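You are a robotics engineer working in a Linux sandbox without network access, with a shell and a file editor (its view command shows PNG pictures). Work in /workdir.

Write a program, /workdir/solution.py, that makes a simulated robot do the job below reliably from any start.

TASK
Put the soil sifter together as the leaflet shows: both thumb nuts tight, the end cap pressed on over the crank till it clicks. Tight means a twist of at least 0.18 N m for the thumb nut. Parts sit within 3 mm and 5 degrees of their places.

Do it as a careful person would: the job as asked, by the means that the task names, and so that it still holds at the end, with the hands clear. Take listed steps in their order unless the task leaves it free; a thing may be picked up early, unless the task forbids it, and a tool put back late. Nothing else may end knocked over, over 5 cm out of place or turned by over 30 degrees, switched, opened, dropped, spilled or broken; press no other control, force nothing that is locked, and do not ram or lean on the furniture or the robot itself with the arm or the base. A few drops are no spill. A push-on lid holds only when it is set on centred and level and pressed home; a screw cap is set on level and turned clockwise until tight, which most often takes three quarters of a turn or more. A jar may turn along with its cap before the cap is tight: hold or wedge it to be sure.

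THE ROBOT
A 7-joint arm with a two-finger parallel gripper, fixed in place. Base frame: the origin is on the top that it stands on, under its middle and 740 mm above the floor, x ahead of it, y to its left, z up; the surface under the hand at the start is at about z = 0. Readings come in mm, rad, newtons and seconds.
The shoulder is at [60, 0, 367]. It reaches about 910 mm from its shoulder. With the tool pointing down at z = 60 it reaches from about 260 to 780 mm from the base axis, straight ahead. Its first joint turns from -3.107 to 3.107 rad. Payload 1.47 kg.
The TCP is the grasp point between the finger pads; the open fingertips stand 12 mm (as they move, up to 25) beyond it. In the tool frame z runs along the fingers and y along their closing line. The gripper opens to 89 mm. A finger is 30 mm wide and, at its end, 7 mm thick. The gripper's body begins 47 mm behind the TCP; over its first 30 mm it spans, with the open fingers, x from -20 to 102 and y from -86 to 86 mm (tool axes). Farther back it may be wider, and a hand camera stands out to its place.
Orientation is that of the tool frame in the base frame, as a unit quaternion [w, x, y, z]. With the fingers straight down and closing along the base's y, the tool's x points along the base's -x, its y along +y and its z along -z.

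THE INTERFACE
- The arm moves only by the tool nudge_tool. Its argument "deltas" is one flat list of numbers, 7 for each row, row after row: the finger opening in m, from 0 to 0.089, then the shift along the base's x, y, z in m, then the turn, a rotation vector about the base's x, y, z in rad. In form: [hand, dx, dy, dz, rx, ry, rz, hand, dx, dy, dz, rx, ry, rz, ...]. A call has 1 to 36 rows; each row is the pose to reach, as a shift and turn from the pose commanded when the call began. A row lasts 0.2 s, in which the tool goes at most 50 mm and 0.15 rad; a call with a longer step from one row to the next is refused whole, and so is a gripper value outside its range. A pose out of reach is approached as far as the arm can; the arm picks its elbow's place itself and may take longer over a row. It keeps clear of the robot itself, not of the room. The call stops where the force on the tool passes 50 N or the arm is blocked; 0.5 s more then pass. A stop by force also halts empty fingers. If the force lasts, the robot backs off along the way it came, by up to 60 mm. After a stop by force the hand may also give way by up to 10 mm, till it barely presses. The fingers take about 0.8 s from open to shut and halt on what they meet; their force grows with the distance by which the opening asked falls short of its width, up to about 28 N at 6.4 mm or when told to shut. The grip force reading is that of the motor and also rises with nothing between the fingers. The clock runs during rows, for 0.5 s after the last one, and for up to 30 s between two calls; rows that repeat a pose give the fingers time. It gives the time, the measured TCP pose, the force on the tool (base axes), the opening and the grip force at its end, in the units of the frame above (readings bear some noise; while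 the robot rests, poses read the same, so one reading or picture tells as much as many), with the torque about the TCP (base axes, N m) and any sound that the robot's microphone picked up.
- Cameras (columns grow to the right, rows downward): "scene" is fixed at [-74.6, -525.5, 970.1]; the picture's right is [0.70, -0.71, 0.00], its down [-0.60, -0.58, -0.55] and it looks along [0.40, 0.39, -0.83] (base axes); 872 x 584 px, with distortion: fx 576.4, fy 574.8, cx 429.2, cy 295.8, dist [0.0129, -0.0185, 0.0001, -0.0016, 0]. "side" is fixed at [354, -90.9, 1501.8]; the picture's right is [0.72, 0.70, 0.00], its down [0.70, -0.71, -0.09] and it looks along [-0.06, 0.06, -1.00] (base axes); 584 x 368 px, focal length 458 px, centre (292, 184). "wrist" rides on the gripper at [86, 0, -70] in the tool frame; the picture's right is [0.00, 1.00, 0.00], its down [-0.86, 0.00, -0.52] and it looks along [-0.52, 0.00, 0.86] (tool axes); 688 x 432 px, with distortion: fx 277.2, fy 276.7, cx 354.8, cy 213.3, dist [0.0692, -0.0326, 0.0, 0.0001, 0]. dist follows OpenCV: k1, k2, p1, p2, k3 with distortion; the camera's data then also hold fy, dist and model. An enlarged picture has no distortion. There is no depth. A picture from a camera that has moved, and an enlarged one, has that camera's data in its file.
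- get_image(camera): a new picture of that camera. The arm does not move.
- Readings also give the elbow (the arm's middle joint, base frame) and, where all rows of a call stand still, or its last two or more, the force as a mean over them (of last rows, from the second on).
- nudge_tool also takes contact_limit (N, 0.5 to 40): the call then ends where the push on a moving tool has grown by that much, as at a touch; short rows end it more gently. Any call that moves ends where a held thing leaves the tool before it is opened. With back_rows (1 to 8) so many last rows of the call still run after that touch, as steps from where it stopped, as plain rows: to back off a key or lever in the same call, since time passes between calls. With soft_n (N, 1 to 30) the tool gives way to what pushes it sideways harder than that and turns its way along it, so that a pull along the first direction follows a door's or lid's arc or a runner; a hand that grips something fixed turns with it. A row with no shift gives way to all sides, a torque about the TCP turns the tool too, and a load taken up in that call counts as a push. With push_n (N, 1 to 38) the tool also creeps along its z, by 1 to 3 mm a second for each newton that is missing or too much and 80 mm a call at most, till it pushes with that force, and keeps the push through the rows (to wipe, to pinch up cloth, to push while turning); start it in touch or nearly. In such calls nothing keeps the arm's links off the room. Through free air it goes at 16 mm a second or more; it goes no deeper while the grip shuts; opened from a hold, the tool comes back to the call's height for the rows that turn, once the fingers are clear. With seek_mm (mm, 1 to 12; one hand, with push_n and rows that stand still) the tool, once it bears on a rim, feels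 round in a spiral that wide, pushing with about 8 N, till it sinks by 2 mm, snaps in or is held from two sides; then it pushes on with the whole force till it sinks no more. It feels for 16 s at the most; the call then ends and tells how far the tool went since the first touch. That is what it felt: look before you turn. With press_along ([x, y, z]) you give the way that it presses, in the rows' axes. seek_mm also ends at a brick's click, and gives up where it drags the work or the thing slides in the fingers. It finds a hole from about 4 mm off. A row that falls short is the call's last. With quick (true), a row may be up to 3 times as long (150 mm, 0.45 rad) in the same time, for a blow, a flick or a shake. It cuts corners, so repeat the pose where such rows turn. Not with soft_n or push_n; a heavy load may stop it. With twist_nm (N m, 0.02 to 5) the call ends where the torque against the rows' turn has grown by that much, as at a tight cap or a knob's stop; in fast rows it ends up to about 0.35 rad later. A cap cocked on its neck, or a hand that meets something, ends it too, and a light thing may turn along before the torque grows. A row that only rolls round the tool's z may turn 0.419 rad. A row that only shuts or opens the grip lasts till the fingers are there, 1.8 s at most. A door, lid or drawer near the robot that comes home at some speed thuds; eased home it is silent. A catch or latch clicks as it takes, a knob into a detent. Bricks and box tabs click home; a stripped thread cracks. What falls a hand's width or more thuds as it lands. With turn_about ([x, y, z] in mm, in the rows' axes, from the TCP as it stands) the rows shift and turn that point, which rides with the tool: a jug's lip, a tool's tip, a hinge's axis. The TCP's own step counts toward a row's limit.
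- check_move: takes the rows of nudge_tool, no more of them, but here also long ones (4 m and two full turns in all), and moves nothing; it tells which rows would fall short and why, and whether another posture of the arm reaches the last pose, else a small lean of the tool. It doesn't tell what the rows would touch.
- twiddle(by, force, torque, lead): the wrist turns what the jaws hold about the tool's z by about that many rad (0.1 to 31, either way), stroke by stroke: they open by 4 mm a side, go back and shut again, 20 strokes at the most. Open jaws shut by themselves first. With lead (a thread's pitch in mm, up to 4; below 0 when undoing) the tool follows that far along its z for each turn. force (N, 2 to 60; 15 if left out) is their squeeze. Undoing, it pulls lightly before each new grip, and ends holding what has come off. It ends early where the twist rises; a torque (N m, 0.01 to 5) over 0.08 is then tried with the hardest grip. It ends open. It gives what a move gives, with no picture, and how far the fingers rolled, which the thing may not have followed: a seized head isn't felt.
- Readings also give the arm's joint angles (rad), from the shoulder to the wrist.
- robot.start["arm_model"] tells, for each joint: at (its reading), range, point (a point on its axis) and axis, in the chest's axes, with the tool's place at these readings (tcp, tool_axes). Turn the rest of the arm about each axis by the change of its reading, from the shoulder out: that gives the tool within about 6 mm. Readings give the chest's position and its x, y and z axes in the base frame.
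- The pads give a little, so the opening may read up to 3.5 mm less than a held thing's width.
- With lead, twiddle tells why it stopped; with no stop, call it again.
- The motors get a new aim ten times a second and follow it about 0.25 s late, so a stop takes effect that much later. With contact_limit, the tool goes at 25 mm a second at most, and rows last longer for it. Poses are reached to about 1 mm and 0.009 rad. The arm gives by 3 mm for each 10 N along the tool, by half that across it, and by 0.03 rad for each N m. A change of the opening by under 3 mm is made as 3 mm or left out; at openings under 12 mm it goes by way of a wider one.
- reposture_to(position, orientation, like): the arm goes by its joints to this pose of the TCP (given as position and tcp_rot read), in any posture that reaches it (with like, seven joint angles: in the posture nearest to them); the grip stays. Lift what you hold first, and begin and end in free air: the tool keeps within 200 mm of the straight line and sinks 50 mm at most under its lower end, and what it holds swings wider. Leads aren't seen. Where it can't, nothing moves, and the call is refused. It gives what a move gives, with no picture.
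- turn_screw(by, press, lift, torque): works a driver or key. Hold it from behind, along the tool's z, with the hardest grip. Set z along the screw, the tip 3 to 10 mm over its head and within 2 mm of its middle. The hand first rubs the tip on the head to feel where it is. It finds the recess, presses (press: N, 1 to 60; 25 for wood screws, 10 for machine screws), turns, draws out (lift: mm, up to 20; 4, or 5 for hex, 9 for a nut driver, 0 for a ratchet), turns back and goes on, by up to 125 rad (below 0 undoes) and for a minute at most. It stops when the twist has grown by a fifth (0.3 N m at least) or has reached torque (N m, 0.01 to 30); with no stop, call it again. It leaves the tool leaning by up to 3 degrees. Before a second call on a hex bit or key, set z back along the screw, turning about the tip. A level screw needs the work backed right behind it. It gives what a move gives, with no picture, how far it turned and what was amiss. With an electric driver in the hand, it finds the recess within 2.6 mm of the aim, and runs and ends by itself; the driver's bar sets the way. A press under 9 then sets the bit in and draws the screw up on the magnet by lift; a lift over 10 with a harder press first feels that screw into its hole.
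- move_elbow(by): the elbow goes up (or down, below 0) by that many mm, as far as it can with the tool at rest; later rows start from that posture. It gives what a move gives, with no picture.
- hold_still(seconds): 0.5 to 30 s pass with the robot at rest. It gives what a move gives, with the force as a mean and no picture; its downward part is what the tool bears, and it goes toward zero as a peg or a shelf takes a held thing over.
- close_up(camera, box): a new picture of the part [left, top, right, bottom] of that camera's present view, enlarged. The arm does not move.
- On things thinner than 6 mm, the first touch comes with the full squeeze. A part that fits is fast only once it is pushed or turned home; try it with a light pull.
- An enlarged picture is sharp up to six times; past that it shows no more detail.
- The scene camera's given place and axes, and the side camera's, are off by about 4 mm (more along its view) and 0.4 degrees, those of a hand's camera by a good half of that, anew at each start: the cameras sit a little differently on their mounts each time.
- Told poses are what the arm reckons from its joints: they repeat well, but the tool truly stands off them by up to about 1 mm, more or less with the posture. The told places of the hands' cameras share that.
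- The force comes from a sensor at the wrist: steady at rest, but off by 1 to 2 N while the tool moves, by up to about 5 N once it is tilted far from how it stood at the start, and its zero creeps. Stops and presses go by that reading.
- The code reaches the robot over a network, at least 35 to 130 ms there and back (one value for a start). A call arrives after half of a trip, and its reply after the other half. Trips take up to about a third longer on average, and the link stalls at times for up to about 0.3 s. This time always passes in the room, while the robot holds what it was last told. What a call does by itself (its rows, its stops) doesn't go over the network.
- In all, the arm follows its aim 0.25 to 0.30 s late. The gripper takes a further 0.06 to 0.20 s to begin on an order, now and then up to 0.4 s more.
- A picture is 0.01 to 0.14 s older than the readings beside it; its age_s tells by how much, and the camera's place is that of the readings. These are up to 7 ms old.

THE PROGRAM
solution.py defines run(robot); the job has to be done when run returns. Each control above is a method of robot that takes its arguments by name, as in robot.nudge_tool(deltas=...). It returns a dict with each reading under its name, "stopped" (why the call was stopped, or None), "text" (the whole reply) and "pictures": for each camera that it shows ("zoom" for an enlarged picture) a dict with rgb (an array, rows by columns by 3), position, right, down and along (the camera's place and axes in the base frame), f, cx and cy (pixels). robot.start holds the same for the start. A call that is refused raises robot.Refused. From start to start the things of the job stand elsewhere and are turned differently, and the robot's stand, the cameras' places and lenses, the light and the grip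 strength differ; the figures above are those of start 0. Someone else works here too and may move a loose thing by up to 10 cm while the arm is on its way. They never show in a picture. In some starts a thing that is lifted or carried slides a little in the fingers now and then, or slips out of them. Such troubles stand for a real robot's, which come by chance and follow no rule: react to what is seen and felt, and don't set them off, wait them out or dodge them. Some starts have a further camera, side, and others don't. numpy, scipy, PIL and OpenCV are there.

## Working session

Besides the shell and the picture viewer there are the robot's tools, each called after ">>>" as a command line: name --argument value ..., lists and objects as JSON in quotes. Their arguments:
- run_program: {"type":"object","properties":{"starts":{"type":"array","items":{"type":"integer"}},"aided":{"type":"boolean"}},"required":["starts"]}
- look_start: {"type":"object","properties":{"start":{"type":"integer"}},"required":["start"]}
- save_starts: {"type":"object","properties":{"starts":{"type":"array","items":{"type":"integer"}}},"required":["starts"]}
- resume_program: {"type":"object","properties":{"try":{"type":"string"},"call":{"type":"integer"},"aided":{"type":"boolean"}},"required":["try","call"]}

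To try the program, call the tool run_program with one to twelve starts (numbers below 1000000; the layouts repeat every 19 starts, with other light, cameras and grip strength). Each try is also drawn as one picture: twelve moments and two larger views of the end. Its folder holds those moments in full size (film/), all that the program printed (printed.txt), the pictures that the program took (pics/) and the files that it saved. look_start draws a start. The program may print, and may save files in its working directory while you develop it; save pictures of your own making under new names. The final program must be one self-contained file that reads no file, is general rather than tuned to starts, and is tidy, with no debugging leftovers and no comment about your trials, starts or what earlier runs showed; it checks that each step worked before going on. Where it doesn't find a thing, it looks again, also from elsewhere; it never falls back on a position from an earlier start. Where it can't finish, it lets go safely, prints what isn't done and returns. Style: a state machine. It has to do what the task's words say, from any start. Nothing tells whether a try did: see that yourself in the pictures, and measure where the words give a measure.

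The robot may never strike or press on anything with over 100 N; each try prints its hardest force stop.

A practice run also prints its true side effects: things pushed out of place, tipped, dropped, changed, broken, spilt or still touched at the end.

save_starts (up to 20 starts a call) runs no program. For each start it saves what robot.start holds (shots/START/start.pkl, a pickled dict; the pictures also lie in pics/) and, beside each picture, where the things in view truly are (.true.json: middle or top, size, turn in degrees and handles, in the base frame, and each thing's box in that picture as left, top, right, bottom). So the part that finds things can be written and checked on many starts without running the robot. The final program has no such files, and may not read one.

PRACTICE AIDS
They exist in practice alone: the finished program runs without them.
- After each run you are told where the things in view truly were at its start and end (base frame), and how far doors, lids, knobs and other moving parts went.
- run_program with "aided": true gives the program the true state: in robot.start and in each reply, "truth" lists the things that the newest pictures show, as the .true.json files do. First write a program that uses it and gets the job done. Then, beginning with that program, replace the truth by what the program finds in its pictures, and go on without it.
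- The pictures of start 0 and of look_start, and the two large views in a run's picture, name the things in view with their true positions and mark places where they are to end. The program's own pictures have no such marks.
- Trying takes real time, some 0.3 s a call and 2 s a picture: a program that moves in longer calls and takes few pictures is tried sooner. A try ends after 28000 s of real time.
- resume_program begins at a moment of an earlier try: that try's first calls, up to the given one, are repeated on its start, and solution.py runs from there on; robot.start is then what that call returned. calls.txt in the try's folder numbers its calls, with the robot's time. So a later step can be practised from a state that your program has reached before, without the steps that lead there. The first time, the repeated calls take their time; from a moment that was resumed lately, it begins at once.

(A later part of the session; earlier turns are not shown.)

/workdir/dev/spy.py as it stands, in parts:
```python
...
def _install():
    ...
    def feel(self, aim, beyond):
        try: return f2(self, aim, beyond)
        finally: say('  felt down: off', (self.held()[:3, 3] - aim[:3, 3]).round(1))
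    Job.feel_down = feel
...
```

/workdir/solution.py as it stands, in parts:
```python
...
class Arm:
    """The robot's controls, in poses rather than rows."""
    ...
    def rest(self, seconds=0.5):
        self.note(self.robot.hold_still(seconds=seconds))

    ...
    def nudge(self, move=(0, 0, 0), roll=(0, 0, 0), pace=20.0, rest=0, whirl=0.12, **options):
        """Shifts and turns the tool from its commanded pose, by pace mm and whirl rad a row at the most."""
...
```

>>> run_program --starts '[494,495,496,497,499,502,504,505,508,509,510,512]'

```text
start 494: the program ran to its end; ended at 1226 s after 712 calls; force stops 0; side effects: none; picture: runs/044_start494/film.png
truly, at the start (base frame, mm): sifter stand middle [327.0, 6.0, 68.0], turned 15.0 degrees; sifter drum middle [223.0, 224.0, 35.0], turned -85.0 degrees; blue mesh middle [416.0, 367.0, 19.0], turned 81.0 degrees; red paddle middle [406.0, -353.0, 21.0], turned -69.0 degrees; green bridge middle [171.0, -312.0, 26.0], turned -93.0 degrees; crank middle [330.0, -292.0, 30.0], turned -37.0 degrees; thumb nut middle [334.0, -403.0, 17.0], turned 123.0 degrees; thumb nut middle [283.0, -485.0, 14.0], turned 2.0 degrees; yellow end cap middle [285.0, -349.0, 17.0], turned 48.0 degrees; sifter leaflet middle [590.0, -12.0, 133.0], turned -91.0 degrees
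truly, at the end (base frame, mm): sifter stand middle [327.0, 6.0, 68.0], turned 15.0 degrees; sifter drum middle [327.0, 4.0, 84.0], turned 15.0 degrees; blue mesh middle [327.0, 5.0, 81.0], turned 129.0 degrees; red paddle middle [327.0, 5.0, 121.0], turned -166.0 degrees; green bridge middle [327.0, 5.0, 123.0], turned 15.0 degrees; crank middle [334.0, -24.0, 160.0], turned -76.0 degrees; thumb nut middle [236.0, -18.0, 136.0], turned 68.0 degrees; thumb nut middle [418.0, 29.0, 136.0], turned -81.0 degrees; yellow end cap middle [327.0, 4.0, 163.0], turned -152.0 degrees; sifter leaflet middle [590.0, -12.0, 133.0], turned -91.0 degrees; left sifter parts board middle [290.0, 292.0, 5.0], turned -85.0 degrees; right sifter parts board middle [291.0, -319.0, 19.0], turned -93.0 degrees
truly, parts that move: brown carton back top flap turns from 90 (shut) to 0 (open) degrees: 0 at the start, 0 to 0 on the way, 0 at the end; brown carton right top flap turns from 90 (shut) to 0 (open) degrees: -0 at the start, -0 to -0 on the way, -0 at the end
Setback: the fingers missed the paddle.
The sifter is put together: both nuts are tight and the cap has clicked on.

start 495: the program ran to its end; ended at 894 s after 557 calls; force stops 0; side effects: none; picture: runs/044_start495/film.png
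truly, at the start (base frame, mm): sifter stand middle [326.0, -118.0, 68.0], turned -24.0 degrees; sifter drum middle [237.0, 116.0, 35.0], turned -84.0 degrees; blue mesh middle [432.0, 246.0, 19.0], turned 84.0 degrees; red paddle middle [439.0, -387.0, 52.0], turned -169.0 degrees; green bridge middle [200.0, -425.0, 26.0], turned -90.0 degrees; crank middle [499.0, -511.0, 16.0], turned -60.0 degrees; thumb nut middle [280.0, -364.0, 17.0], turned 139.0 degrees; thumb nut middle [289.0, -472.0, 17.0], turned 46.0 degrees; yellow end cap middle [315.0, -538.0, 17.0], turned 144.0 degrees; right sifter parts board middle [320.0, -425.0, 19.0], turned -90.0 degrees
truly, at the end (base frame, mm): sifter stand middle [327.0, -118.0, 68.0], turned -24.0 degrees; sifter drum middle [327.0, -120.0, 84.0], turned -24.0 degrees; blue mesh middle [327.0, -120.0, 81.0], turned -60.0 degrees; red paddle middle [327.0, -120.0, 121.0], turned 156.0 degrees; green bridge middle [327.0, -119.0, 123.0], turned -24.0 degrees; crank middle [315.0, -147.0, 160.0], turned -114.0 degrees; thumb nut middle [413.0, -157.0, 136.0], turned 35.0 degrees; thumb nut middle [241.0, -80.0, 136.0], turned 44.0 degrees; yellow end cap middle [327.0, -120.0, 163.0], turned 153.0 degrees; sifter leaflet middle [594.0, -117.0, 133.0], turned -90.0 degrees; right sifter parts board middle [320.0, -425.0, 19.0], turned -90.0 degrees; left sifter parts board middle [302.0, 185.0, 5.0], turned -84.0 degrees
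The sifter is put together: both nuts are tight and the cap has clicked on.

start 496: the program ran to its end; ended at 886 s after 522 calls; force stops 0; side effects: none; picture: runs/044_start496/film.png
truly, at the start (base frame, mm): sifter stand middle [289.0, 89.0, 68.0], turned 81.0 degrees; sifter drum middle [218.0, 341.0, 35.0], turned -91.0 degrees; blue mesh middle [399.0, 413.0, 19.0], turned -97.0 degrees; red paddle middle [289.0, -136.0, 52.0], turned -180.0 degrees; green bridge middle [190.0, -238.0, 26.0], turned -92.0 degrees; crank middle [370.0, -382.0, 30.0], turned 138.0 degrees; thumb nut middle [332.0, -253.0, 17.0], turned -33.0 degrees; thumb nut middle [383.0, -203.0, 17.0], turned 10.0 degrees; yellow end cap middle [447.0, -239.0, 17.0], turned 102.0 degrees; sifter leaflet middle [590.0, 80.0, 133.0], turned -90.0 degrees; left sifter parts board middle [291.0, 401.0, 5.0], turned -91.0 degrees; potted snake plant middle [602.0, 635.0, 289.0], turned 90.0 degrees
truly, at the end (base frame, mm): sifter stand middle [288.0, 89.0, 68.0], turned 81.0 degrees; sifter drum middle [287.0, 90.0, 84.0], turned 141.0 degrees; blue mesh middle [286.0, 90.0, 81.0], turned 75.0 degrees; red paddle middle [287.0, 89.0, 121.0], turned 80.0 degrees; green bridge middle [287.0, 89.0, 123.0], turned -99.0 degrees; crank middle [257.0, 94.0, 159.0], turned 169.0 degrees; thumb nut middle [303.0, 181.0, 136.0], turned -8.0 degrees; thumb nut middle [273.0, -4.0, 136.0], turned -77.0 degrees; yellow end cap middle [286.0, 89.0, 164.0], turned -132.0 degrees; sifter leaflet middle [590.0, 80.0, 133.0], turned -90.0 degrees; left sifter parts board middle [291.0, 401.0, 5.0], turned -91.0 degrees; right sifter parts board middle [309.0, -242.0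, 19.0], turned -92.0 degrees
The sifter is put together: both nuts are tight and the cap has clicked on.

start 497: the program ran to its end; ended at 977 s after 609 calls; force stops 0; side effects: none; picture: runs/044_start497/film.png
truly, at the start (base frame, mm): sifter stand middle [432.0, 39.0, 68.0], turned -142.0 degrees; sifter drum middle [230.0, 121.0, 35.0], turned -45.0 degrees; blue mesh middle [305.0, 345.0, 19.0], turned -85.0 degrees; red paddle middle [663.0, -123.0, 52.0], turned -106.0 degrees; green bridge middle [583.0, -301.0, 26.0], turned -45.0 degrees; crank middle [847.0, -243.0, 30.0], turned -151.0 degrees; thumb nut middle [763.0, -71.0, 12.0], turned -7.0 degrees; thumb nut middle [677.0, -277.0, 17.0], turned 0.0 degrees; yellow end cap middle [707.0, -205.0, 17.0], turned -138.0 degrees; sifter leaflet middle [643.0, 196.0, 133.0], turned -45.0 degrees; left sifter parts board middle [237.0, 216.0, 5.0], turned -45.0 degrees; right sifter parts board middle [668.0, -216.0, 19.0], turned -45.0 degrees
truly, at the end (base frame, mm): sifter stand middle [432.0, 38.0, 68.0], turned -142.0 degrees; sifter drum middle [432.0, 37.0, 84.0], turned 38.0 degrees; blue mesh middle [432.0, 37.0, 81.0], turned 13.0 degrees; red paddle middle [432.0, 37.0, 121.0], turned 37.0 degrees; green bridge middle [432.0, 38.0, 123.0], turned 38.0 degrees; crank middle [450.0, 14.0, 160.0], turned -53.0 degrees; thumb nut middle [358.0, -20.0, 136.0], turned -24.0 degrees; thumb nut middle [506.0, 96.0, 136.0], turned -25.0 degrees; yellow end cap middle [432.0, 37.0, 163.0], turned -142.0 degrees; sifter leaflet middle [643.0, 196.0, 133.0], turned -45.0 degrees; left sifter parts board middle [237.0, 216.0, 5.0], turned -45.0 degrees
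The sifter is put together: both nuts are tight and the cap has clicked on.

start 499: the program ran to its end; ended at 988 s after 609 calls; force stops 0; side effects: none; picture: runs/044_start499/film.png
truly, at the start (base frame, mm): sifter stand middle [276.0, -92.0, 68.0], turned 89.0 degrees; sifter drum middle [233.0, 138.0, 35.0], turned -87.0 degrees; blue mesh middle [398.0, 303.0, 19.0], turned -170.0 degrees; red paddle middle [437.0, -406.0, 21.0], turned -40.0 degrees; green bridge middle [194.0, -380.0, 26.0], turned -88.0 degrees; crank middle [341.0, -474.0, 30.0], turned -162.0 degrees; thumb nut middle [298.0, -297.0, 17.0], turned -52.0 degrees; thumb nut middle [432.0, -481.0, 17.0], turned 156.0 degrees; yellow end cap middle [340.0, -356.0, 17.0], turned -81.0 degrees; right sifter parts board middle [313.0, -376.0, 19.0], turned -88.0 degrees
truly, at the end (base frame, mm): sifter stand middle [276.0, -89.0, 68.0], turned 89.0 degrees; sifter drum middle [277.0, -89.0, 84.0], turned -151.0 degrees; blue mesh middle [277.0, -89.0, 81.0], turned -110.0 degrees; red paddle middle [277.0, -89.0, 121.0], turned -91.0 degrees; green bridge middle [276.0, -89.0, 123.0], turned 89.0 degrees; crank middle [306.0, -89.0, 160.0], turned -1.0 degrees; thumb nut middle [278.0, 5.0, 136.0], turned 117.0 degrees; thumb nut middle [274.0, -183.0, 136.0], turned -136.0 degrees; yellow end cap middle [277.0, -89.0, 163.0], turned 56.0 degrees; sifter leaflet middle [593.0, -60.0, 133.0], turned -90.0 degrees; right sifter parts board middle [313.0, -376.0, 19.0], turned -88.0 degrees; left sifter parts board middle [301.0, 204.0, 5.0], turned -87.0 degrees
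Setback: the paddle does not go in.
The sifter is put together: both nuts are tight and the cap has clicked on.

start 502: the program ran to its end; ended at 1078 s after 665 calls; force stops 0; side effects: none; picture: runs/044_start502/film.png
truly, at the start (base frame, mm): sifter stand middle [318.0, -304.0, 68.0], turned -80.0 degrees; sifter drum middle [235.0, -67.0, 35.0], turned -90.0 degrees; blue mesh middle [438.0, 46.0, 19.0], turned -2.0 degrees; red paddle middle [360.0, -705.0, 52.0], turned -165.0 degrees; green bridge middle [200.0, -625.0, 26.0], turned -90.0 degrees; crank middle [339.0, -566.0, 30.0], turned -113.0 degrees; thumb nut middle [489.0, -657.0, 12.0], turned -124.0 degrees; thumb nut middle [280.0, -615.0, 17.0], turned -90.0 degrees; yellow end cap middle [286.0, -568.0, 17.0], turned -21.0 degrees; sifter leaflet middle [590.0, -320.0, 133.0], turned -90.0 degrees; left sifter parts board middle [307.0, -5.0, 5.0], turned -90.0 degrees; potted snake plant middle [603.0, 235.0, 289.0], turned 90.0 degrees
truly, at the end (base frame, mm): sifter stand middle [317.0, -305.0, 68.0], turned -80.0 degrees; sifter drum middle [316.0, -306.0, 84.0], turned -80.0 degrees; blue mesh middle [316.0, -306.0, 81.0], turned -71.0 degrees; red paddle middle [316.0, -306.0, 121.0], turned 98.0 degrees; green bridge middle [317.0, -305.0, 123.0], turned -80.0 degrees; crank middle [288.0, -310.0, 160.0], turned -172.0 degrees; thumb nut middle [301.0, -213.0, 136.0], turned 95.0 degrees; thumb nut middle [333.0, -398.0, 136.0], turned -171.0 degrees; yellow end cap middle [316.0, -306.0, 163.0], turned 132.0 degrees; sifter leaflet middle [590.0, -320.0, 133.0], turned -90.0 degrees; left sifter parts board middle [307.0, -5.0, 5.0], turned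 -90.0 degrees; right sifter parts board middle [320.0, -625.0, 19.0], turned -90.0 degrees
truly, parts that move: brown carton right bottom flap turns from 90 (shut) to 0 (open) degrees: -0 at the start, -0 to -0 on the way, -0 at the end; brown carton right wall turns from 90 (shut) to 0 (open) degrees: 2 at the start, 2 to 2 on the way, 2 at the end; brown carton back bottom flap turns from 90 (shut) to 0 (open) degrees: 0 at the start, 0 to 0 on the way, 0 at the end
The sifter is put together: both nuts are tight and the cap has clicked on.

start 504: the program ran to its end; ended at 946 s after 585 calls; force stops 0; side effects: none; picture: runs/044_start504/film.png
truly, at the start (base frame, mm): sifter stand middle [307.0, -213.0, 68.0], turned -89.0 degrees; sifter drum middle [230.0, 48.0, 35.0], turned -90.0 degrees; blue mesh middle [411.0, 125.0, 19.0], turned -87.0 degrees; red paddle middle [404.0, -493.0, 53.0], turned -91.0 degrees; green bridge middle [198.0, -555.0, 26.0], turned -91.0 degrees; crank middle [291.0, -587.0, 30.0], turned 52.0 degrees; thumb nut middle [276.0, -479.0, 17.0], turned 85.0 degrees; thumb nut middle [488.0, -497.0, 12.0], turned -20.0 degrees; yellow end cap middle [440.0, -680.0, 17.0], turned 31.0 degrees; sifter leaflet middle [590.0, -220.0, 133.0], turned -90.0 degrees
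truly, at the end (base frame, mm): sifter stand middle [307.0, -213.0, 68.0], turned -89.0 degrees; sifter drum middle [307.0, -213.0, 84.0], turned 151.0 degrees; blue mesh middle [307.0, -213.0, 81.0], turned -159.0 degrees; red paddle middle [307.0, -213.0, 121.0], turned -89.0 degrees; green bridge middle [308.0, -213.0, 123.0], turned -90.0 degrees; crank middle [278.0, -213.0, 160.0], turned -179.0 degrees; thumb nut middle [306.0, -119.0, 136.0], turned 28.0 degrees; thumb nut middle [308.0, -307.0, 136.0], turned 117.0 degrees; yellow end cap middle [307.0, -213.0, 163.0], turned 168.0 degrees; sifter leaflet middle [590.0, -220.0, 133.0], turned -90.0 degrees; left sifter parts board middle [302.0, 110.0, 5.0], turned -90.0 degrees
The sifter is put together: both nuts are tight and the cap has clicked on.

start 505: the program ran to its end; ended at 1015 s after 630 calls; force stops 0; side effects: none; picture: runs/044_start505/film.png
truly, at the start (base frame, mm): sifter stand middle [361.0, -212.0, 68.0], turned -96.0 degrees; sifter drum middle [228.0, 32.0, 35.0], turned -92.0 degrees; blue mesh middle [455.0, 161.0, 19.0], turned -174.0 degrees; red paddle middle [301.0, -686.0, 13.0], turned 111.0 degrees; green bridge middle [176.0, -523.0, 26.0], turned -87.0 degrees; crank middle [489.0, -622.0, 16.0], turned 66.0 degrees; thumb nut middle [453.0, -476.0, 17.0], turned 150.0 degrees; thumb nut middle [286.0, -456.0, 17.0], turned 47.0 degrees; yellow end cap middle [313.0, -547.0, 17.0], turned 177.0 degrees; sifter leaflet middle [595.0, -243.0, 133.0], turned -89.0 degrees; right sifter parts board middle [296.0, -516.0, 19.0], turned -87.0 degrees
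truly, at the end (base frame, mm): sifter stand middle [360.0, -212.0, 68.0], turned -97.0 degrees; sifter drum middle [359.0, -212.0, 84.0], turned 23.0 degrees; blue mesh middle [359.0, -212.0, 81.0], turned -175.0 degrees; red paddle middle [359.0, -211.0, 121.0], turned -96.0 degrees; green bridge middle [359.0, -211.0, 123.0], turned 83.0 degrees; crank middle [329.0, -207.0, 160.0], turned 174.0 degrees; thumb nut middle [349.0, -305.0, 136.0], turned -164.0 degrees; thumb nut middle [371.0, -118.0, 136.0], turned -39.0 degrees; yellow end cap middle [358.0, -211.0, 163.0], turned -79.0 degrees; sifter leaflet middle [595.0, -243.0, 133.0], turned -89.0 degrees; left sifter parts board middle [302.0, 91.0, 5.0], turned -92.0 degrees; right sifter parts board middle [296.0, -516.0, 19.0], turned -87.0 degrees
The sifter is put together: both nuts are tight and the cap has clicked on.

start 508: the program ran to its end; ended at 996 s after 598 calls; force stops 0; side effects: none; picture: runs/044_start508/film.png
truly, at the start (base frame, mm): sifter stand middle [325.0, 78.0, 68.0], turned 75.0 degrees; sifter drum middle [212.0, 333.0, 35.0], turned -89.0 degrees; blue mesh middle [449.0, 450.0, 18.0], turned -174.0 degrees; red paddle middle [324.0, -204.0, 52.0], turned 29.0 degrees; green bridge middle [200.0, -225.0, 26.0], turned -90.0 degrees; crank middle [295.0, -90.0, 30.0], turned -15.0 degrees; thumb nut middle [348.0, -336.0, 17.0], turned 138.0 degrees; thumb nut middle [288.0, -344.0, 17.0], turned -124.0 degrees; yellow end cap middle [458.0, -396.0, 10.0], turned -2.0 degrees; sifter leaflet middle [590.0, 80.0, 133.0], turned -90.0 degrees; right sifter parts board middle [320.0, -225.0, 19.0], turned -90.0 degrees
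truly, at the end (base frame, mm): sifter stand middle [325.0, 78.0, 68.0], turned 74.0 degrees; sifter drum middle [324.0, 78.0, 84.0], turned 135.0 degrees; blue mesh middle [325.0, 78.0, 81.0], turned -40.0 degrees; red paddle middle [324.0, 78.0, 121.0], turned -108.0 degrees; green bridge middle [325.0, 77.0, 123.0], turned -106.0 degrees; crank middle [296.0, 87.0, 160.0], turned 162.0 degrees; thumb nut middle [298.0, -13.0, 136.0], turned -141.0 degrees; thumb nut middle [351.0, 168.0, 136.0], turned -167.0 degrees; yellow end cap middle [324.0, 78.0, 163.0], turned 24.0 degrees; sifter leaflet middle [590.0, 80.0, 133.0], turned -90.0 degrees; right sifter parts board middle [320.0, -225.0, 19.0], turned -90.0 degrees; left sifter parts board middle [283.0, 396.0, 5.0], turned -89.0 degrees
truly, parts that move: brown carton right top flap turns from 90 (shut) to 0 (open) degrees: -0 at the start, -0 to -0 on the way, -0 at the end; brown carton back top flap turns from 90 (shut) to 0 (open) degrees: 0 at the start, 0 to 0 on the way, 0 at the end
Setback: the drum is not where it was.
The sifter is put together: both nuts are tight and the cap has clicked on.

start 509: the program ran to its end; ended at 1015 s after 640 calls; force stops 1, the hardest at 50 N; side effects: none; picture: runs/044_start509/film.png
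truly, at the start (base frame, mm): sifter stand middle [326.0, -184.0, 68.0], turned -93.0 degrees; sifter drum middle [229.0, 50.0, 35.0], turned -94.0 degrees; blue mesh middle [470.0, 162.0, 19.0], turned 99.0 degrees; red paddle middle [471.0, -512.0, 13.0], turned -156.0 degrees; green bridge middle [167.0, -484.0, 26.0], turned -94.0 degrees; crank middle [284.0, -615.0, 30.0], turned 22.0 degrees; thumb nut middle [300.0, -544.0, 17.0], turned 132.0 degrees; thumb nut middle [306.0, -420.0, 17.0], turned 56.0 degrees; yellow end cap middle [397.0, -616.0, 17.0], turned 143.0 degrees; sifter leaflet middle [596.0, -173.0, 133.0], turned -90.0 degrees; right sifter parts board middle [287.0, -492.0, 19.0], turned -94.0 degrees
truly, at the end (base frame, mm): sifter stand middle [326.0, -184.0, 68.0], turned -94.0 degrees; sifter drum middle [325.0, -184.0, 84.0], turned -93.0 degrees; blue mesh middle [325.0, -184.0, 81.0], turned -82.0 degrees; red paddle middle [325.0, -183.0, 121.0], turned -95.0 degrees; green bridge middle [325.0, -184.0, 123.0], turned 86.0 degrees; crank middle [295.0, -180.0, 159.0], turned 175.0 degrees; thumb nut middle [320.0, -278.0, 136.0], turned 106.0 degrees; thumb nut middle [332.0, -90.0, 136.0], turned -99.0 degrees; yellow end cap middle [324.0, -183.0, 163.0], turned -99.0 degrees; sifter leaflet middle [596.0, -173.0, 133.0], turned -90.0 degrees; left sifter parts board middle [305.0, 107.0, 5.0], turned -94.0 degrees; right sifter parts board middle [287.0, -492.0, 19.0], turned -94.0 degrees
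The sifter is put together: both nuts are tight and the cap has clicked on.

start 510: the program ran to its end; ended at 2772 s after 1440 calls; force stops 0; side effects: none; picture: runs/044_start510/film.png
truly, at the start (base frame, mm): sifter stand middle [312.0, -316.0, 68.0], turned -163.0 degrees; sifter drum middle [241.0, -79.0, 35.0], turned 177.0 degrees; blue mesh middle [462.0, 48.0, 18.0], turned 21.0 degrees; red paddle middle [405.0, -560.0, 53.0], turned -90.0 degrees; green bridge middle [200.0, -625.0, 26.0], turned -90.0 degrees; crank middle [423.0, -675.0, 30.0], turned 148.0 degrees; thumb nut middle [279.0, -628.0, 17.0], turned -33.0 degrees; thumb nut middle [336.0, -693.0, 17.0], turned -102.0 degrees; yellow end cap middle [340.0, -572.0, 17.0], turned 174.0 degrees; right sifter parts board middle [320.0, -625.0, 19.0], turned -90.0 degrees
truly, at the end (base frame, mm): sifter stand middle [310.0, -316.0, 68.0], turned -163.0 degrees; sifter drum middle [309.0, -317.0, 84.0], turned 78.0 degrees; blue mesh middle [309.0, -317.0, 81.0], turned -86.0 degrees; red paddle middle [310.0, -317.0, 121.0], turned 17.0 degrees; green bridge middle [310.0, -317.0, 123.0], turned 17.0 degrees; crank middle [423.0, -675.0, 30.0], turned 148.0 degrees; thumb nut middle [220.0, -344.0, 136.0], turned 166.0 degrees; thumb nut middle [581.0, 162.0, 14.0], turned 177.0 degrees; yellow end cap middle [340.0, -572.0, 17.0], turned 174.0 degrees; right sifter parts board middle [320.0, -625.0, 19.0], turned -90.0 degrees
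truly, parts that move: brown carton right bottom flap turns from 90 (shut) to 0 (open) degrees: -0 at the start, -0 to -0 on the way, -0 at the end; brown carton right wall turns from 90 (shut) to 0 (open) degrees: 2 at the start, 2 to 2 on the way, 2 at the end; brown carton back bottom flap turns from 90 (shut) to 0 (open) degrees: 0 at the start, 0 to 0 on the way, 0 at the end; brown carton right top flap turns from 90 (shut) to 0 (open) degrees: -0 at the start, -0 to -0 on the way, -0 at the end; brown carton back top flap turns from 90 (shut) to 0 (open) degrees: 0 at the start, 0 to 0 on the way, 0 at the end; brown carton back wall turns from 90 (shut) to 0 (open) degrees: 178 at the start, 178 to 178 on the way, 178 at the end; brown carton front top flap turns from 90 (shut) to 0 (open) degrees: 0 at the start, 0 to 0 on the way, 0 at the end; brown carton left top flap turns from 90 (shut) to 0 (open) degrees: 0 at the start, 0 to 0 on the way, 0 at the end
Setback: the nut is not on its stud.
Setback: found no way to take the thumb nut.
Setback: found no way to take the thumb nut.
Setback: the thumb nut is not where it was.
Setback: the part slipped from the fingers.
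Setback: the thumb nut is not to be seen.
Setback: the thumb nut is not to be seen.
Setback: the thumb nut is not to be seen.
Setback: the thumb nut is not to be seen.
Setback: the thumb nut is not to be seen.
Not done: thumb nut, crank, end cap (the thumb nut is not to be seen).

start 512: the program ran to its end; ended at 880 s after 551 calls; force stops 0; side effects: none; picture: runs/044_start512/film.png
truly, at the start (base frame, mm): sifter stand middle [314.0, -59.0, 68.0], turned -16.0 degrees; sifter drum middle [210.0, 174.0, 35.0], turned -93.0 degrees; blue mesh middle [436.0, 254.0, 19.0], turned 110.0 degrees; red paddle middle [405.0, -310.0, 53.0], turned -90.0 degrees; green bridge middle [200.0, -375.0, 26.0], turned -90.0 degrees; crank middle [434.0, -509.0, 33.0], turned 116.0 degrees; thumb nut middle [470.0, -338.0, 17.0], turned -104.0 degrees; thumb nut middle [287.0, -288.0, 17.0], turned 67.0 degrees; yellow end cap middle [351.0, -367.0, 17.0], turned 9.0 degrees; right sifter parts board middle [320.0, -375.0, 19.0], turned -90.0 degrees; sifter leaflet middle [590.0, -70.0, 133.0], turned -90.0 degrees
truly, at the end (base frame, mm): sifter stand middle [314.0, -59.0, 68.0], turned -16.0 degrees; sifter drum middle [315.0, -59.0, 84.0], turned -136.0 degrees; blue mesh middle [316.0, -59.0, 81.0], turned 6.0 degrees; red paddle middle [315.0, -59.0, 121.0], turned -16.0 degrees; green bridge middle [315.0, -58.0, 123.0], turned -16.0 degrees; crank middle [306.0, -88.0, 160.0], turned -106.0 degrees; thumb nut middle [404.0, -85.0, 136.0], turned 70.0 degrees; thumb nut middle [224.0, -32.0, 136.0], turned -114.0 degrees; yellow end cap middle [314.0, -60.0, 163.0], turned 43.0 degrees; sifter leaflet middle [590.0, -70.0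, 133.0], turned -90.0 degrees; left sifter parts board middle [285.0, 232.0, 5.0], turned -93.0 degrees; right sifter parts board middle [320.0, -375.0, 19.0], turned -90.0 degrees
Setback: the drum is not where it was.
The sifter is put together: both nuts are tight and the cap has clicked on.
```

```bash
cd /workdir; ls runs/044_start510/pics | wc -l; ls runs/044_start510/pics | head -4; ls runs/044_start510/film; awk '$4=="close_up"{n++; printf "%d:#%s@%s ", n,$1,$2}' runs/044_start510/calls.txt | cut -c1-2600
```

```text
610
000_scene.json
000_scene.png
000_side.json
000_side.png
00_0s.png
01_75s.png
02_129s.png
03_266s.png
04_414s.png
05_642s.png
06_892s.png
07_1110s.png
08_1382s.png
09_1900s.png
10_2340s.png
11_2772s.png
1:#4@3.5 2:#7@7.0 3:#10@10.4 4:#13@13.2 5:#16@16.7 6:#19@20.1 7:#24@54.9 8:#27@58.5 9:#30@62.2 10:#33@68.7 11:#36@76.5 12:#39@85.3 13:#42@89.8 14:#45@94.3 15:#51@101.4 16:#57@111.1 17:#63@122.1 18:#66@129.2 19:#69@137.9 20:#72@143.1 21:#75@148.6 22:#78@152.2 23:#84@165.2 24:#90@172.7 25:#96@183.7 26:#102@190.6 27:#110@208.1 28:#123@227.3 29:#125@230.5 30:#128@233.9 31:#138@255.1 32:#140@256.4 33:#144@262.6 34:#154@277.0 35:#156@279.6 36:#159@282.9 37:#164@291.4 38:#174@305.7 39:#176@306.9 40:#183@316.8 41:#195@335.6 42:#197@337.9 43:#200@342.0 44:#209@359.6 45:#211@360.9 46:#218@370.5 47:#230@388.6 48:#232@390.8 49:#235@394.1 50:#247@413.3 51:#249@414.6 52:#256@424.0 53:#267@441.4 54:#269@443.8 55:#272@447.1 56:#350@600.7 57:#352@602.0 58:#360@617.9 59:#368@628.8 60:#375@639.0 61:#387@655.4 62:#390@659.6 63:#394@669.0 64:#403@683.6 65:#405@684.8 66:#408@688.0 67:#421@711.7 68:#424@715.3 69:#428@718.8 70:#431@722.5 71:#435@732.0 72:#438@736.8 73:#442@742.5 74:#445@747.9 75:#449@760.8 76:#452@770.1 77:#455@773.0 78:#458@784.2 79:#461@789.3 80:#464@797.2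 81:#467@815.4 82:#470@821.8 83:#474@832.6 84:#477@837.4 85:#481@842.0 86:#485@849.3 87:#489@860.1 88:#493@864.9 89:#496@869.6 90:#500@874.0 91:#503@877.5 92:#506@892.8 93:#515@907.3 94:#519@924.8 95:#523@946.0 96:#526@949.8 97:#529@960.1 98:#532@972.3 99:#535@975.4 100:#538@978.9 101:#542@982.6 102:#545@986.1 103:#548@989.9 104:#555@1004.8 105:#558@1009.2 106:#568@1026.9 107:#576@1038.2 108:#586@1053.2 109:#589@1056.7 110:#592@1067.9 111:#597@1075.0 112:#601@1082.4 113:#605@1098.5 114:#608@1102.2 115:#611@1111.0 116:#614@1121.2 117:#617@1123.9 118:#620@1127.4 119:#624@1131.0 120:#627@1134.4 121:#630@1137.7 122:#644@1168.5 123:#649@1174.0 124:#654@1181.6 125:#660@1196.9 126:#664@1204.1 127:#667@1209.4 128:#675@1229.2 129:#679@1236.4 130:#685@1245.7 131:#692@1262.7 132:#695@1264.8 133:#698@1269.6 134:#708@1291.7 135:#711@1294.3 136:#714@1298.8 137:#717@1312.6 138:#720@1316.4 139:#723@1322.2 140:#732@1346.2 141:#735@1349.9 142:#738@1355.3 143:#743@1366.1 144:#746@1369.6 145:#749@1372.4 146:#752@1375.0 147:#757@1380.2 148:#760@1383.1 149:#764@1395.7 150:#769@1401.2 151:#773@1407.2 152:#780@1425.7 153:#783@1427.8 154:#786@1432.2 155:#793@1448.7 156:#796@1452.3 157:#799@1459.2 158:#806@1478.0 159:#810@1485.4 160:#815@1493.3 161:#823@1512.3 162:#827@1520.7 163:#830@1530.7 164:#837@1549.2 165:#840@1552.7 166:#843@1558.2 167:#846@1567.8 168:#850@1572.6 169:#853@1577.0 170:#856@1586.7 171:#859@1591.4 172:#864@1601.3 173:#874@1626.7 174:#878@1632.2 175:#881@1636.8 176:#888@1647.9 177:#891@1652.2 178:#894@1663.0 179:#8
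```

View /workdir/runs/044_start510/film.png

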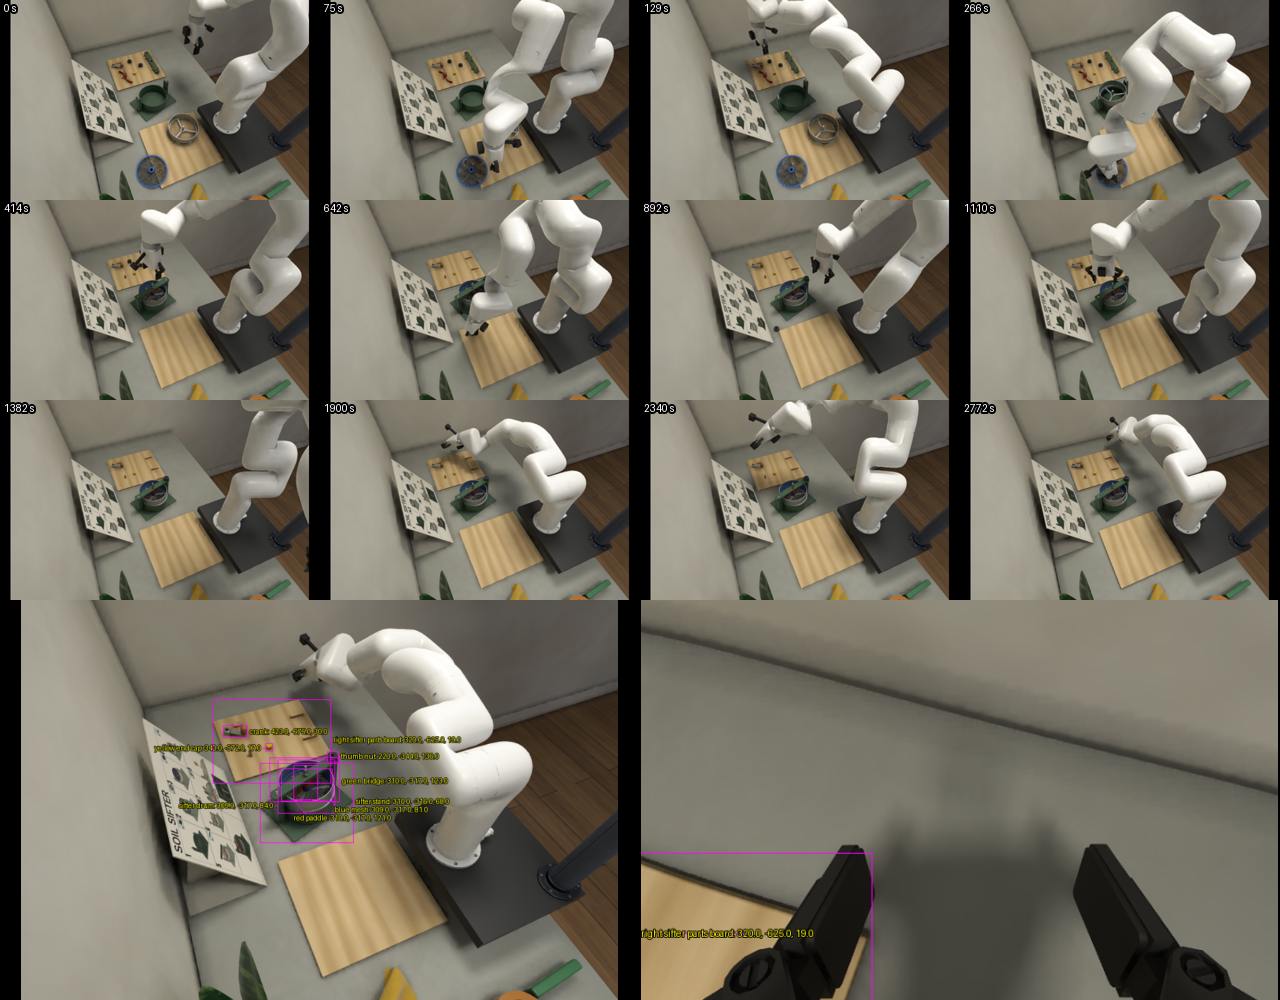

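```bash
cd /workdir && ls runs/044_start510/pics | grep png | sed -n 60,75p | tr '\n' ' '; sed -n 386,424p runs/044_start510/calls.txt | awk '{printf "%s@%s %s; ", $1,$2,$4}'; python - <<'E'
import glob,cv2,numpy as np
fs=sorted(glob.glob('/workdir/runs/044_start510/pics/*zoom*.png')); print(len(fs), fs[0])
ims=[]
for n in (58,60,61,62,63,64,66,67,68):
    im=cv2.resize(cv2.imread(fs[n-1]),(430,270)); cv2.putText(im,str(n),(5,20),0,0.7,(0,255,255),2); ims.append(im)
cv2.imwrite('/tmp/m510.png',np.vstack([np.hstack(ims[i:i+3]) for i in (0,3,6)]))
E
```

```text
1143_zoom.png 1146_zoom.png 1151_zoom.png 1154_zoom.png 1162_zoom.png 1165_zoom.png 1168_zoom.png 1174_zoom.png 1179_zoom.png 117_zoom.png 1184_zoom.png 1189_zoom.png 1193_zoom.png 1196_zoom.png 1203_zoom.png 1207_zoom.png 386@655.3 hold_still; 387@655.4 close_up; 388@658.5 reposture_to; 389@659.5 hold_still; 390@659.6 close_up; 391@664.3 nudge_tool; 392@667.9 reposture_to; 393@669.0 hold_still; 394@669.0 close_up; 395@669.9 nudge_tool; 396@672.4 nudge_tool; 397@673.8 nudge_tool; 398@675.2 nudge_tool; 399@677.5 nudge_tool; 400@678.9 nudge_tool; 401@682.5 reposture_to; 402@683.5 hold_still; 403@683.6 close_up; 404@684.7 hold_still; 405@684.8 close_up; 406@686.9 nudge_tool; 407@688.0 hold_still; 408@688.0 close_up; 409@689.2 nudge_tool; 410@690.3 nudge_tool; 411@693.1 nudge_tool; 412@698.1 nudge_tool; 413@699.4 nudge_tool; 414@701.4 nudge_tool; 415@702.6 nudge_tool; 416@703.9 nudge_tool; 417@707.3 nudge_tool; 418@708.9 nudge_tool; 419@710.5 reposture_to; 420@711.6 hold_still; 421@711.7 close_up; 422@714.2 reposture_to; 423@715.3 hold_still; 424@715.3 close_up; 302 /workdir/runs/044_start510/pics/004_zoom.png
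```

View /tmp/m510.png

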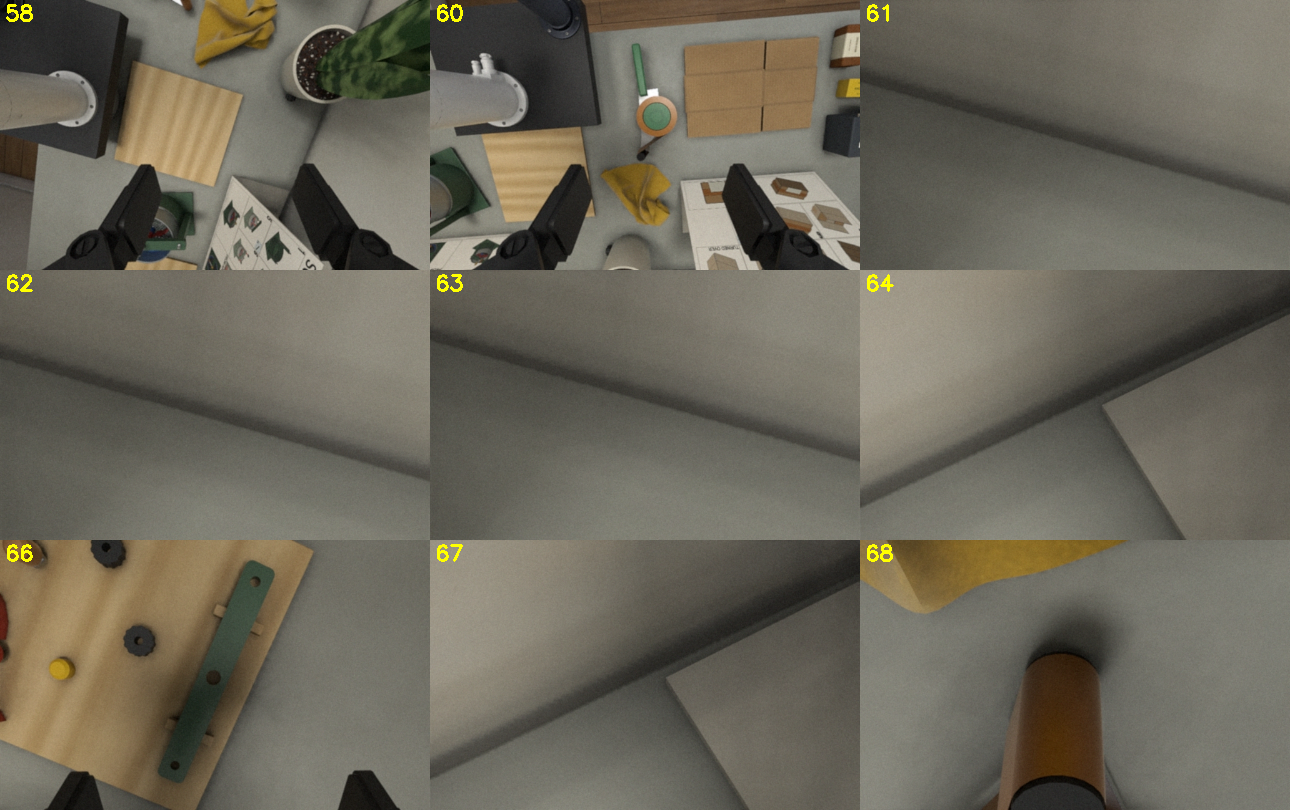

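```bash
cd /workdir && python - <<'E'
import glob,cv2,numpy as np,os
fs=sorted(glob.glob('/workdir/runs/044_start510/pics/*zoom*.png'),key=lambda f:int(os.path.basename(f).split('_')[0]))
ims=[]
for n in (58,59,60,62,63,64,66,67,68):
    im=cv2.resize(cv2.imread(fs[n-1]),(430,270)); cv2.putText(im,str(n)+' '+os.path.basename(fs[n-1])[:4],(5,20),0,0.7,(0,255,255),2); ims.append(im)
cv2.imwrite('/tmp/m510.png',np.vstack([np.hstack(ims[i:i+3]) for i in (0,3,6)]))
E
```

```text
(no output)
```

View /tmp/m510.png

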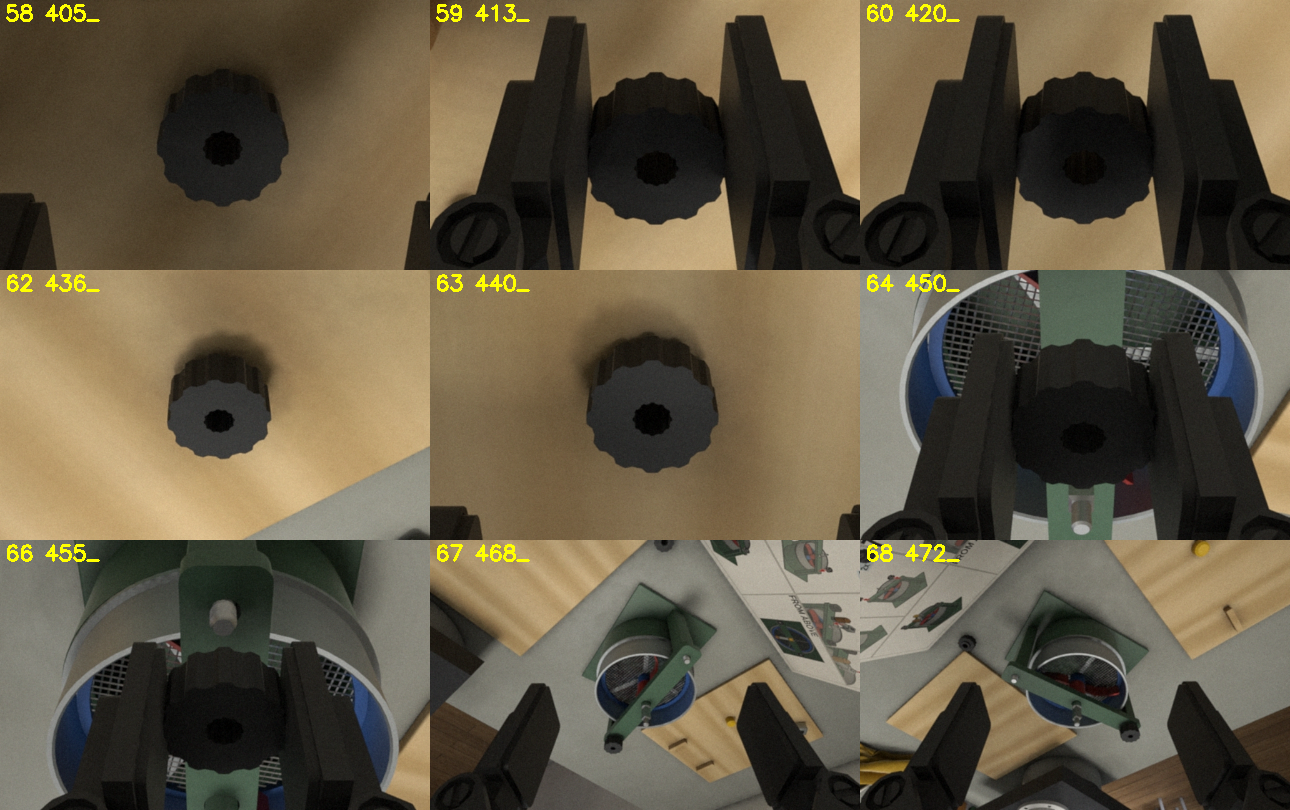

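```bash
cd /workdir && cat > dev/probe_pull.py <<'E'

def run(robot):
    arm = Arm(robot)
    arm.grip = 0
    def show(tag):
        r = robot.get_image(camera="wrist")
        print(tag, 'tool', arm.tool[:3, 3], 'x', arm.tool[:3, 0].round(2), 'F', arm.force, 'T', arm.torque, 'open', arm.opening, arm.stopped[:60],
              [(t['name'][-5:], t['centre'], t['yaw'], t['tilt']) for t in r.get('truth', []) if 'nut' in t['name'] or 'stand' in t['name']])
    print(robot.start['text'][:300].replace('\n', ' | '))
    arm.rest(); show('begin')
    for _ in range(4):
        arm.nudge((0, 0, 0.7), rest=2); print(' up', arm.tool[:3, 3], arm.force, arm.torque)
    show('lifted')
E
cat src/*.py dev/probe_pull.py > solution.py
```

```text
(no output)
```

>>> resume_program --try "runs/044_start510" --call 412 --aided true

```text
start 510: the program ran to its end; ended at 693 s after 7 calls; force stops 5, the hardest at 170 N; side effects: none; picture: runs/045_start510/film.png
truly, at the start (base frame, mm): sifter stand middle [312.0, -316.0, 68.0], turned -163.0 degrees; sifter drum middle [241.0, -79.0, 35.0], turned 177.0 degrees; blue mesh middle [462.0, 48.0, 18.0], turned 21.0 degrees; red paddle middle [405.0, -560.0, 53.0], turned -90.0 degrees; green bridge middle [200.0, -625.0, 26.0], turned -90.0 degrees; crank middle [423.0, -675.0, 30.0], turned 148.0 degrees; thumb nut middle [279.0, -628.0, 17.0], turned -33.0 degrees; thumb nut middle [336.0, -693.0, 17.0], turned -102.0 degrees; yellow end cap middle [340.0, -572.0, 17.0], turned 174.0 degrees; right sifter parts board middle [320.0, -625.0, 19.0], turned -90.0 degrees
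truly, at the end (base frame, mm): sifter stand middle [297.0, -560.0, 68.0], turned 176.0 degrees; sifter drum middle [297.0, -559.0, 84.0], turned 26.0 degrees; blue mesh middle [297.0, -558.0, 81.0], turned -136.0 degrees; red paddle middle [297.0, -554.0, 124.0], turned -33.0 degrees; green bridge middle [297.0, -551.0, 130.0], turned 1.0 degrees; crank middle [364.0, -838.0, 30.0], turned 140.0 degrees; thumb nut middle [283.0, -704.0, 17.0], turned -147.0 degrees; thumb nut middle [274.0, -831.0, 17.0], turned -107.0 degrees; yellow end cap middle [297.0, -724.0, 17.0], turned 171.0 degrees; sifter leaflet middle [595.0, -323.0, 133.0], turned -89.0 degrees; left sifter parts board middle [291.0, -17.0, 5.0], turned -90.0 degrees
t: 686.7 | position: [400.4, -288.3, 158.4] | tcp_rot: [0.005, -0.396, 0.918, -0.003] | ft_force: [-0.5, 0.1, 0.4] | wrist_torque: [0.0, -0.07, 0.0] | opening: 0.0 | grasp_force: 19.0 | joint angles: [-0.803, 0.204, 0.098, 2.339, -0.023, 0.592, 1.637] | elbow: [140.1, -76.2, 643.1] | joints allow a turn about the too
begin tool [ 400.4 -288.3  158.3] x [-0.68 -0.73 -0.01] F [-0.44 -0.01  0.46] T [ 0.02 -0.08  0.  ] open 0.0  [('stand', [297.0, -560.0, 68.0], 176.0, 0), ('b nut', [283.0, -704.0, 17.0], -147.0, 180), ('b nut', [274.0, -831.0, 17.0], -107.0, 0)]
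 up [ 400.4 -288.2  159.2] [-0.48 -0.01  0.38] [ 0.04 -0.07  0.  ]
 up [ 400.4 -288.2  159.2] [-0.48 -0.08  0.32] [-0.03 -0.08  0.  ]
 up [ 400.5 -288.4  160.1] [-0.44 -0.02  0.38] [ 0.05 -0.06  0.  ]
 up [ 400.4 -288.4  161. ] [-0.1   0.21  0.3 ] [-0.01 -0.06  0.  ]
lifted tool [ 400.4 -288.4  161. ] x [-0.68 -0.73 -0.01] F [-0.1   0.21  0.3 ] T [-0.01 -0.06  0.  ] open 0.0  [('stand', [297.0, -560.0, 68.0], 176.0, 0), ('b nut', [283.0, -704.0, 17.0], -147.0, 180), ('b nut', [274.0, -831.0, 17.0], -107.0, 0)]
```

```bash
cd /workdir && cp dev/final_044.py solution.py && python - <<'E'
import glob
for d in sorted(glob.glob('runs/044_start*')):
    c=[l.split() for l in open(d+'/calls.txt')]; t=[float(x[1]) for x in c]; k=[x[3] for x in c]
    out=[]
    for i in range(8,len(c)-8):
        if k[i]=='close_up' and k[i-2]=='nudge_tool' and k[i-3]=='close_up' and all(x=='nudge_tool' for x in k[i+1:i+8]):
            n=0
            while i+1+n<len(k) and k[i+1+n]=='nudge_tool': n+=1
            if n>45 or (d.endswith('510') and c[i][0]=='408'): out.append(f"#{c[i][0]} n{n} "+' '.join(f'{t[j]-t[j-1]:.1f}' for j in range(i+1,i+8)))
    print(d[-3:],' | '.join(out))
E
grep -h -A6 "TIGHTEN" runs/042_start41[0-4]/log.txt | grep regrip | head -8 | cut -c1-170; grep -h -B2 "TIGHTEN" runs/042_start*/log.txt | grep "felt" | awk '{$1="";$2="";print}' | tr '\n' ';' | sed 's/#[0-9]*\]//g; s/felt down: off//g; s/  */ /g'
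```

```text
494 #404 n76 1.2 1.1 2.9 3.5 1.3 2.1 1.2 | #505 n81 1.2 1.1 2.9 3.5 1.5 2.1 1.4
495 #230 n73 1.1 1.0 3.0 3.4 1.6 2.0 1.2 | #329 n76 1.1 1.0 2.9 5.0 1.4 2.0 1.2
496 #227 n76 1.2 1.3 2.9 5.2 1.7 2.0 1.7 | #328 n72 1.3 1.0 2.8 5.1 1.2 2.1 1.2
497 #249 n79 1.1 0.9 2.9 1.6 1.3 2.1 1.2 | #390 n74 1.1 1.0 2.8 5.0 1.6 2.0 1.2
499 #313 n91 1.1 1.0 2.8 2.4 1.1 1.8 1.2 | #428 n74 1.0 1.0 2.9 5.0 1.4 2.1 1.2
502 #319 n74 1.2 1.0 2.9 5.1 1.2 2.0 1.2 | #456 n76 1.1 1.0 2.9 4.2 1.3 2.0 1.2
504 #278 n79 1.2 0.9 2.8 2.4 1.0 1.9 1.2 | #379 n73 1.1 0.9 2.8 4.2 1.0 1.9 1.2
505 #291 n71 1.0 1.0 2.9 4.9 1.0 1.9 1.2 | #385 n72 1.0 1.0 2.8 4.2 1.4 1.9 1.2
508 #258 n79 1.2 0.9 2.8 0.8 1.0 1.9 1.2 | #359 n76 1.0 1.0 3.0 1.6 1.1 2.0 1.2
509 #430 n71 1.1 1.0 2.8 3.6 1.6 2.0 1.2
510 #272 n76 1.1 1.1 2.8 3.5 1.6 2.0 1.3 | #408 n10 1.2 1.1 2.8 5.0 1.3 2.0 1.2
512 #259 n71 1.2 0.9 2.9 5.0 1.0 2.0 1.1 | #355 n92 1.2 1.0 2.7 4.3 1.1 1.9 1.2
[ 589.3 #364]     regrip F end [-3.6  0.9 -1.4] side [1.42 0.15] pos [ 352.23 -306.57  161.65] F shut [-0.47 -0.46 -0.13]
[ 598.5 #368]     regrip F end [-8.5  1.   4.4] side [-1.03  0.06] pos [ 351.03 -306.17  161.95] F shut [-0.41 -0.37 -0.01]
[ 607.8 #372]     regrip F end [-4.   2.6  1.9] side [-0.48  0.24] pos [ 350.53 -305.87  160.25] F shut [-0.29  0.49 -0.03]
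[ 616.6 #376]     regrip F end [-0.5 -0.2  0.1] side [ 0.05 -0.01] pos [ 350.83 -306.17  159.95] F shut [-0.54  0.11 -0.16]
[ 625.2 #380]     regrip F end [-2.8  0.   0.7] side [-0.28 -0.08] pos [ 350.63 -305.97  159.55] F shut [-0.03  1.11  0.07]
[ 633.9 #384]     regrip F end [-0.2  0.3 -0.1] side [-0.    0.07] pos [ 350.63 -305.97  159.95] F shut [-0.15  0.38  0.05]
[ 772.5 #468]     regrip F end [-2.6  4.2 -0.2] side [ 1.65 -1.97] pos [ 374.59 -121.8   161.52] F shut [0.52 0.72 0.13]
[ 782.1 #472]     regrip F end [-7.5  9.8  4.4] side [-0.84  1.19] pos [ 374.79 -119.7   161.72] F shut [ 1.77  2.01 -0.14]
 [0.4 0.1 0.9]; [-0.5 0.1 -0.1]; [ 0.5 -0.5 0.6]; [-0.2 0.3 0.9]; [ 0. -0.4 0.5]; [-0.1 -0.1 -0.1]; [-1. 0.3 -1.5]; [0.4 0.6 0.3]; [ 0.1 0.7 -0.8]; [-0.8 -0.5 0.6]; [-0.1 -0.8 0.1]; [-0.4 0.9 1.2]; [-0.1 -0. 0.6]; [-0.1 -0.3 -1.1]; [-0.7 -0.2 -0.8]; [-0. 0.1 0.1]; [-0.4 -0.2 2. ]; [0. 0.4 0.5]; [-0.4 0.5 -0.6]; [-0.1 -0.2 -0.3]; [-0.2 -0.7 1.1]; [ 0.3 -0.4 0.4]; [ 0.7 -0.3 0.6]; [-0.1 0.5 0.5];
```

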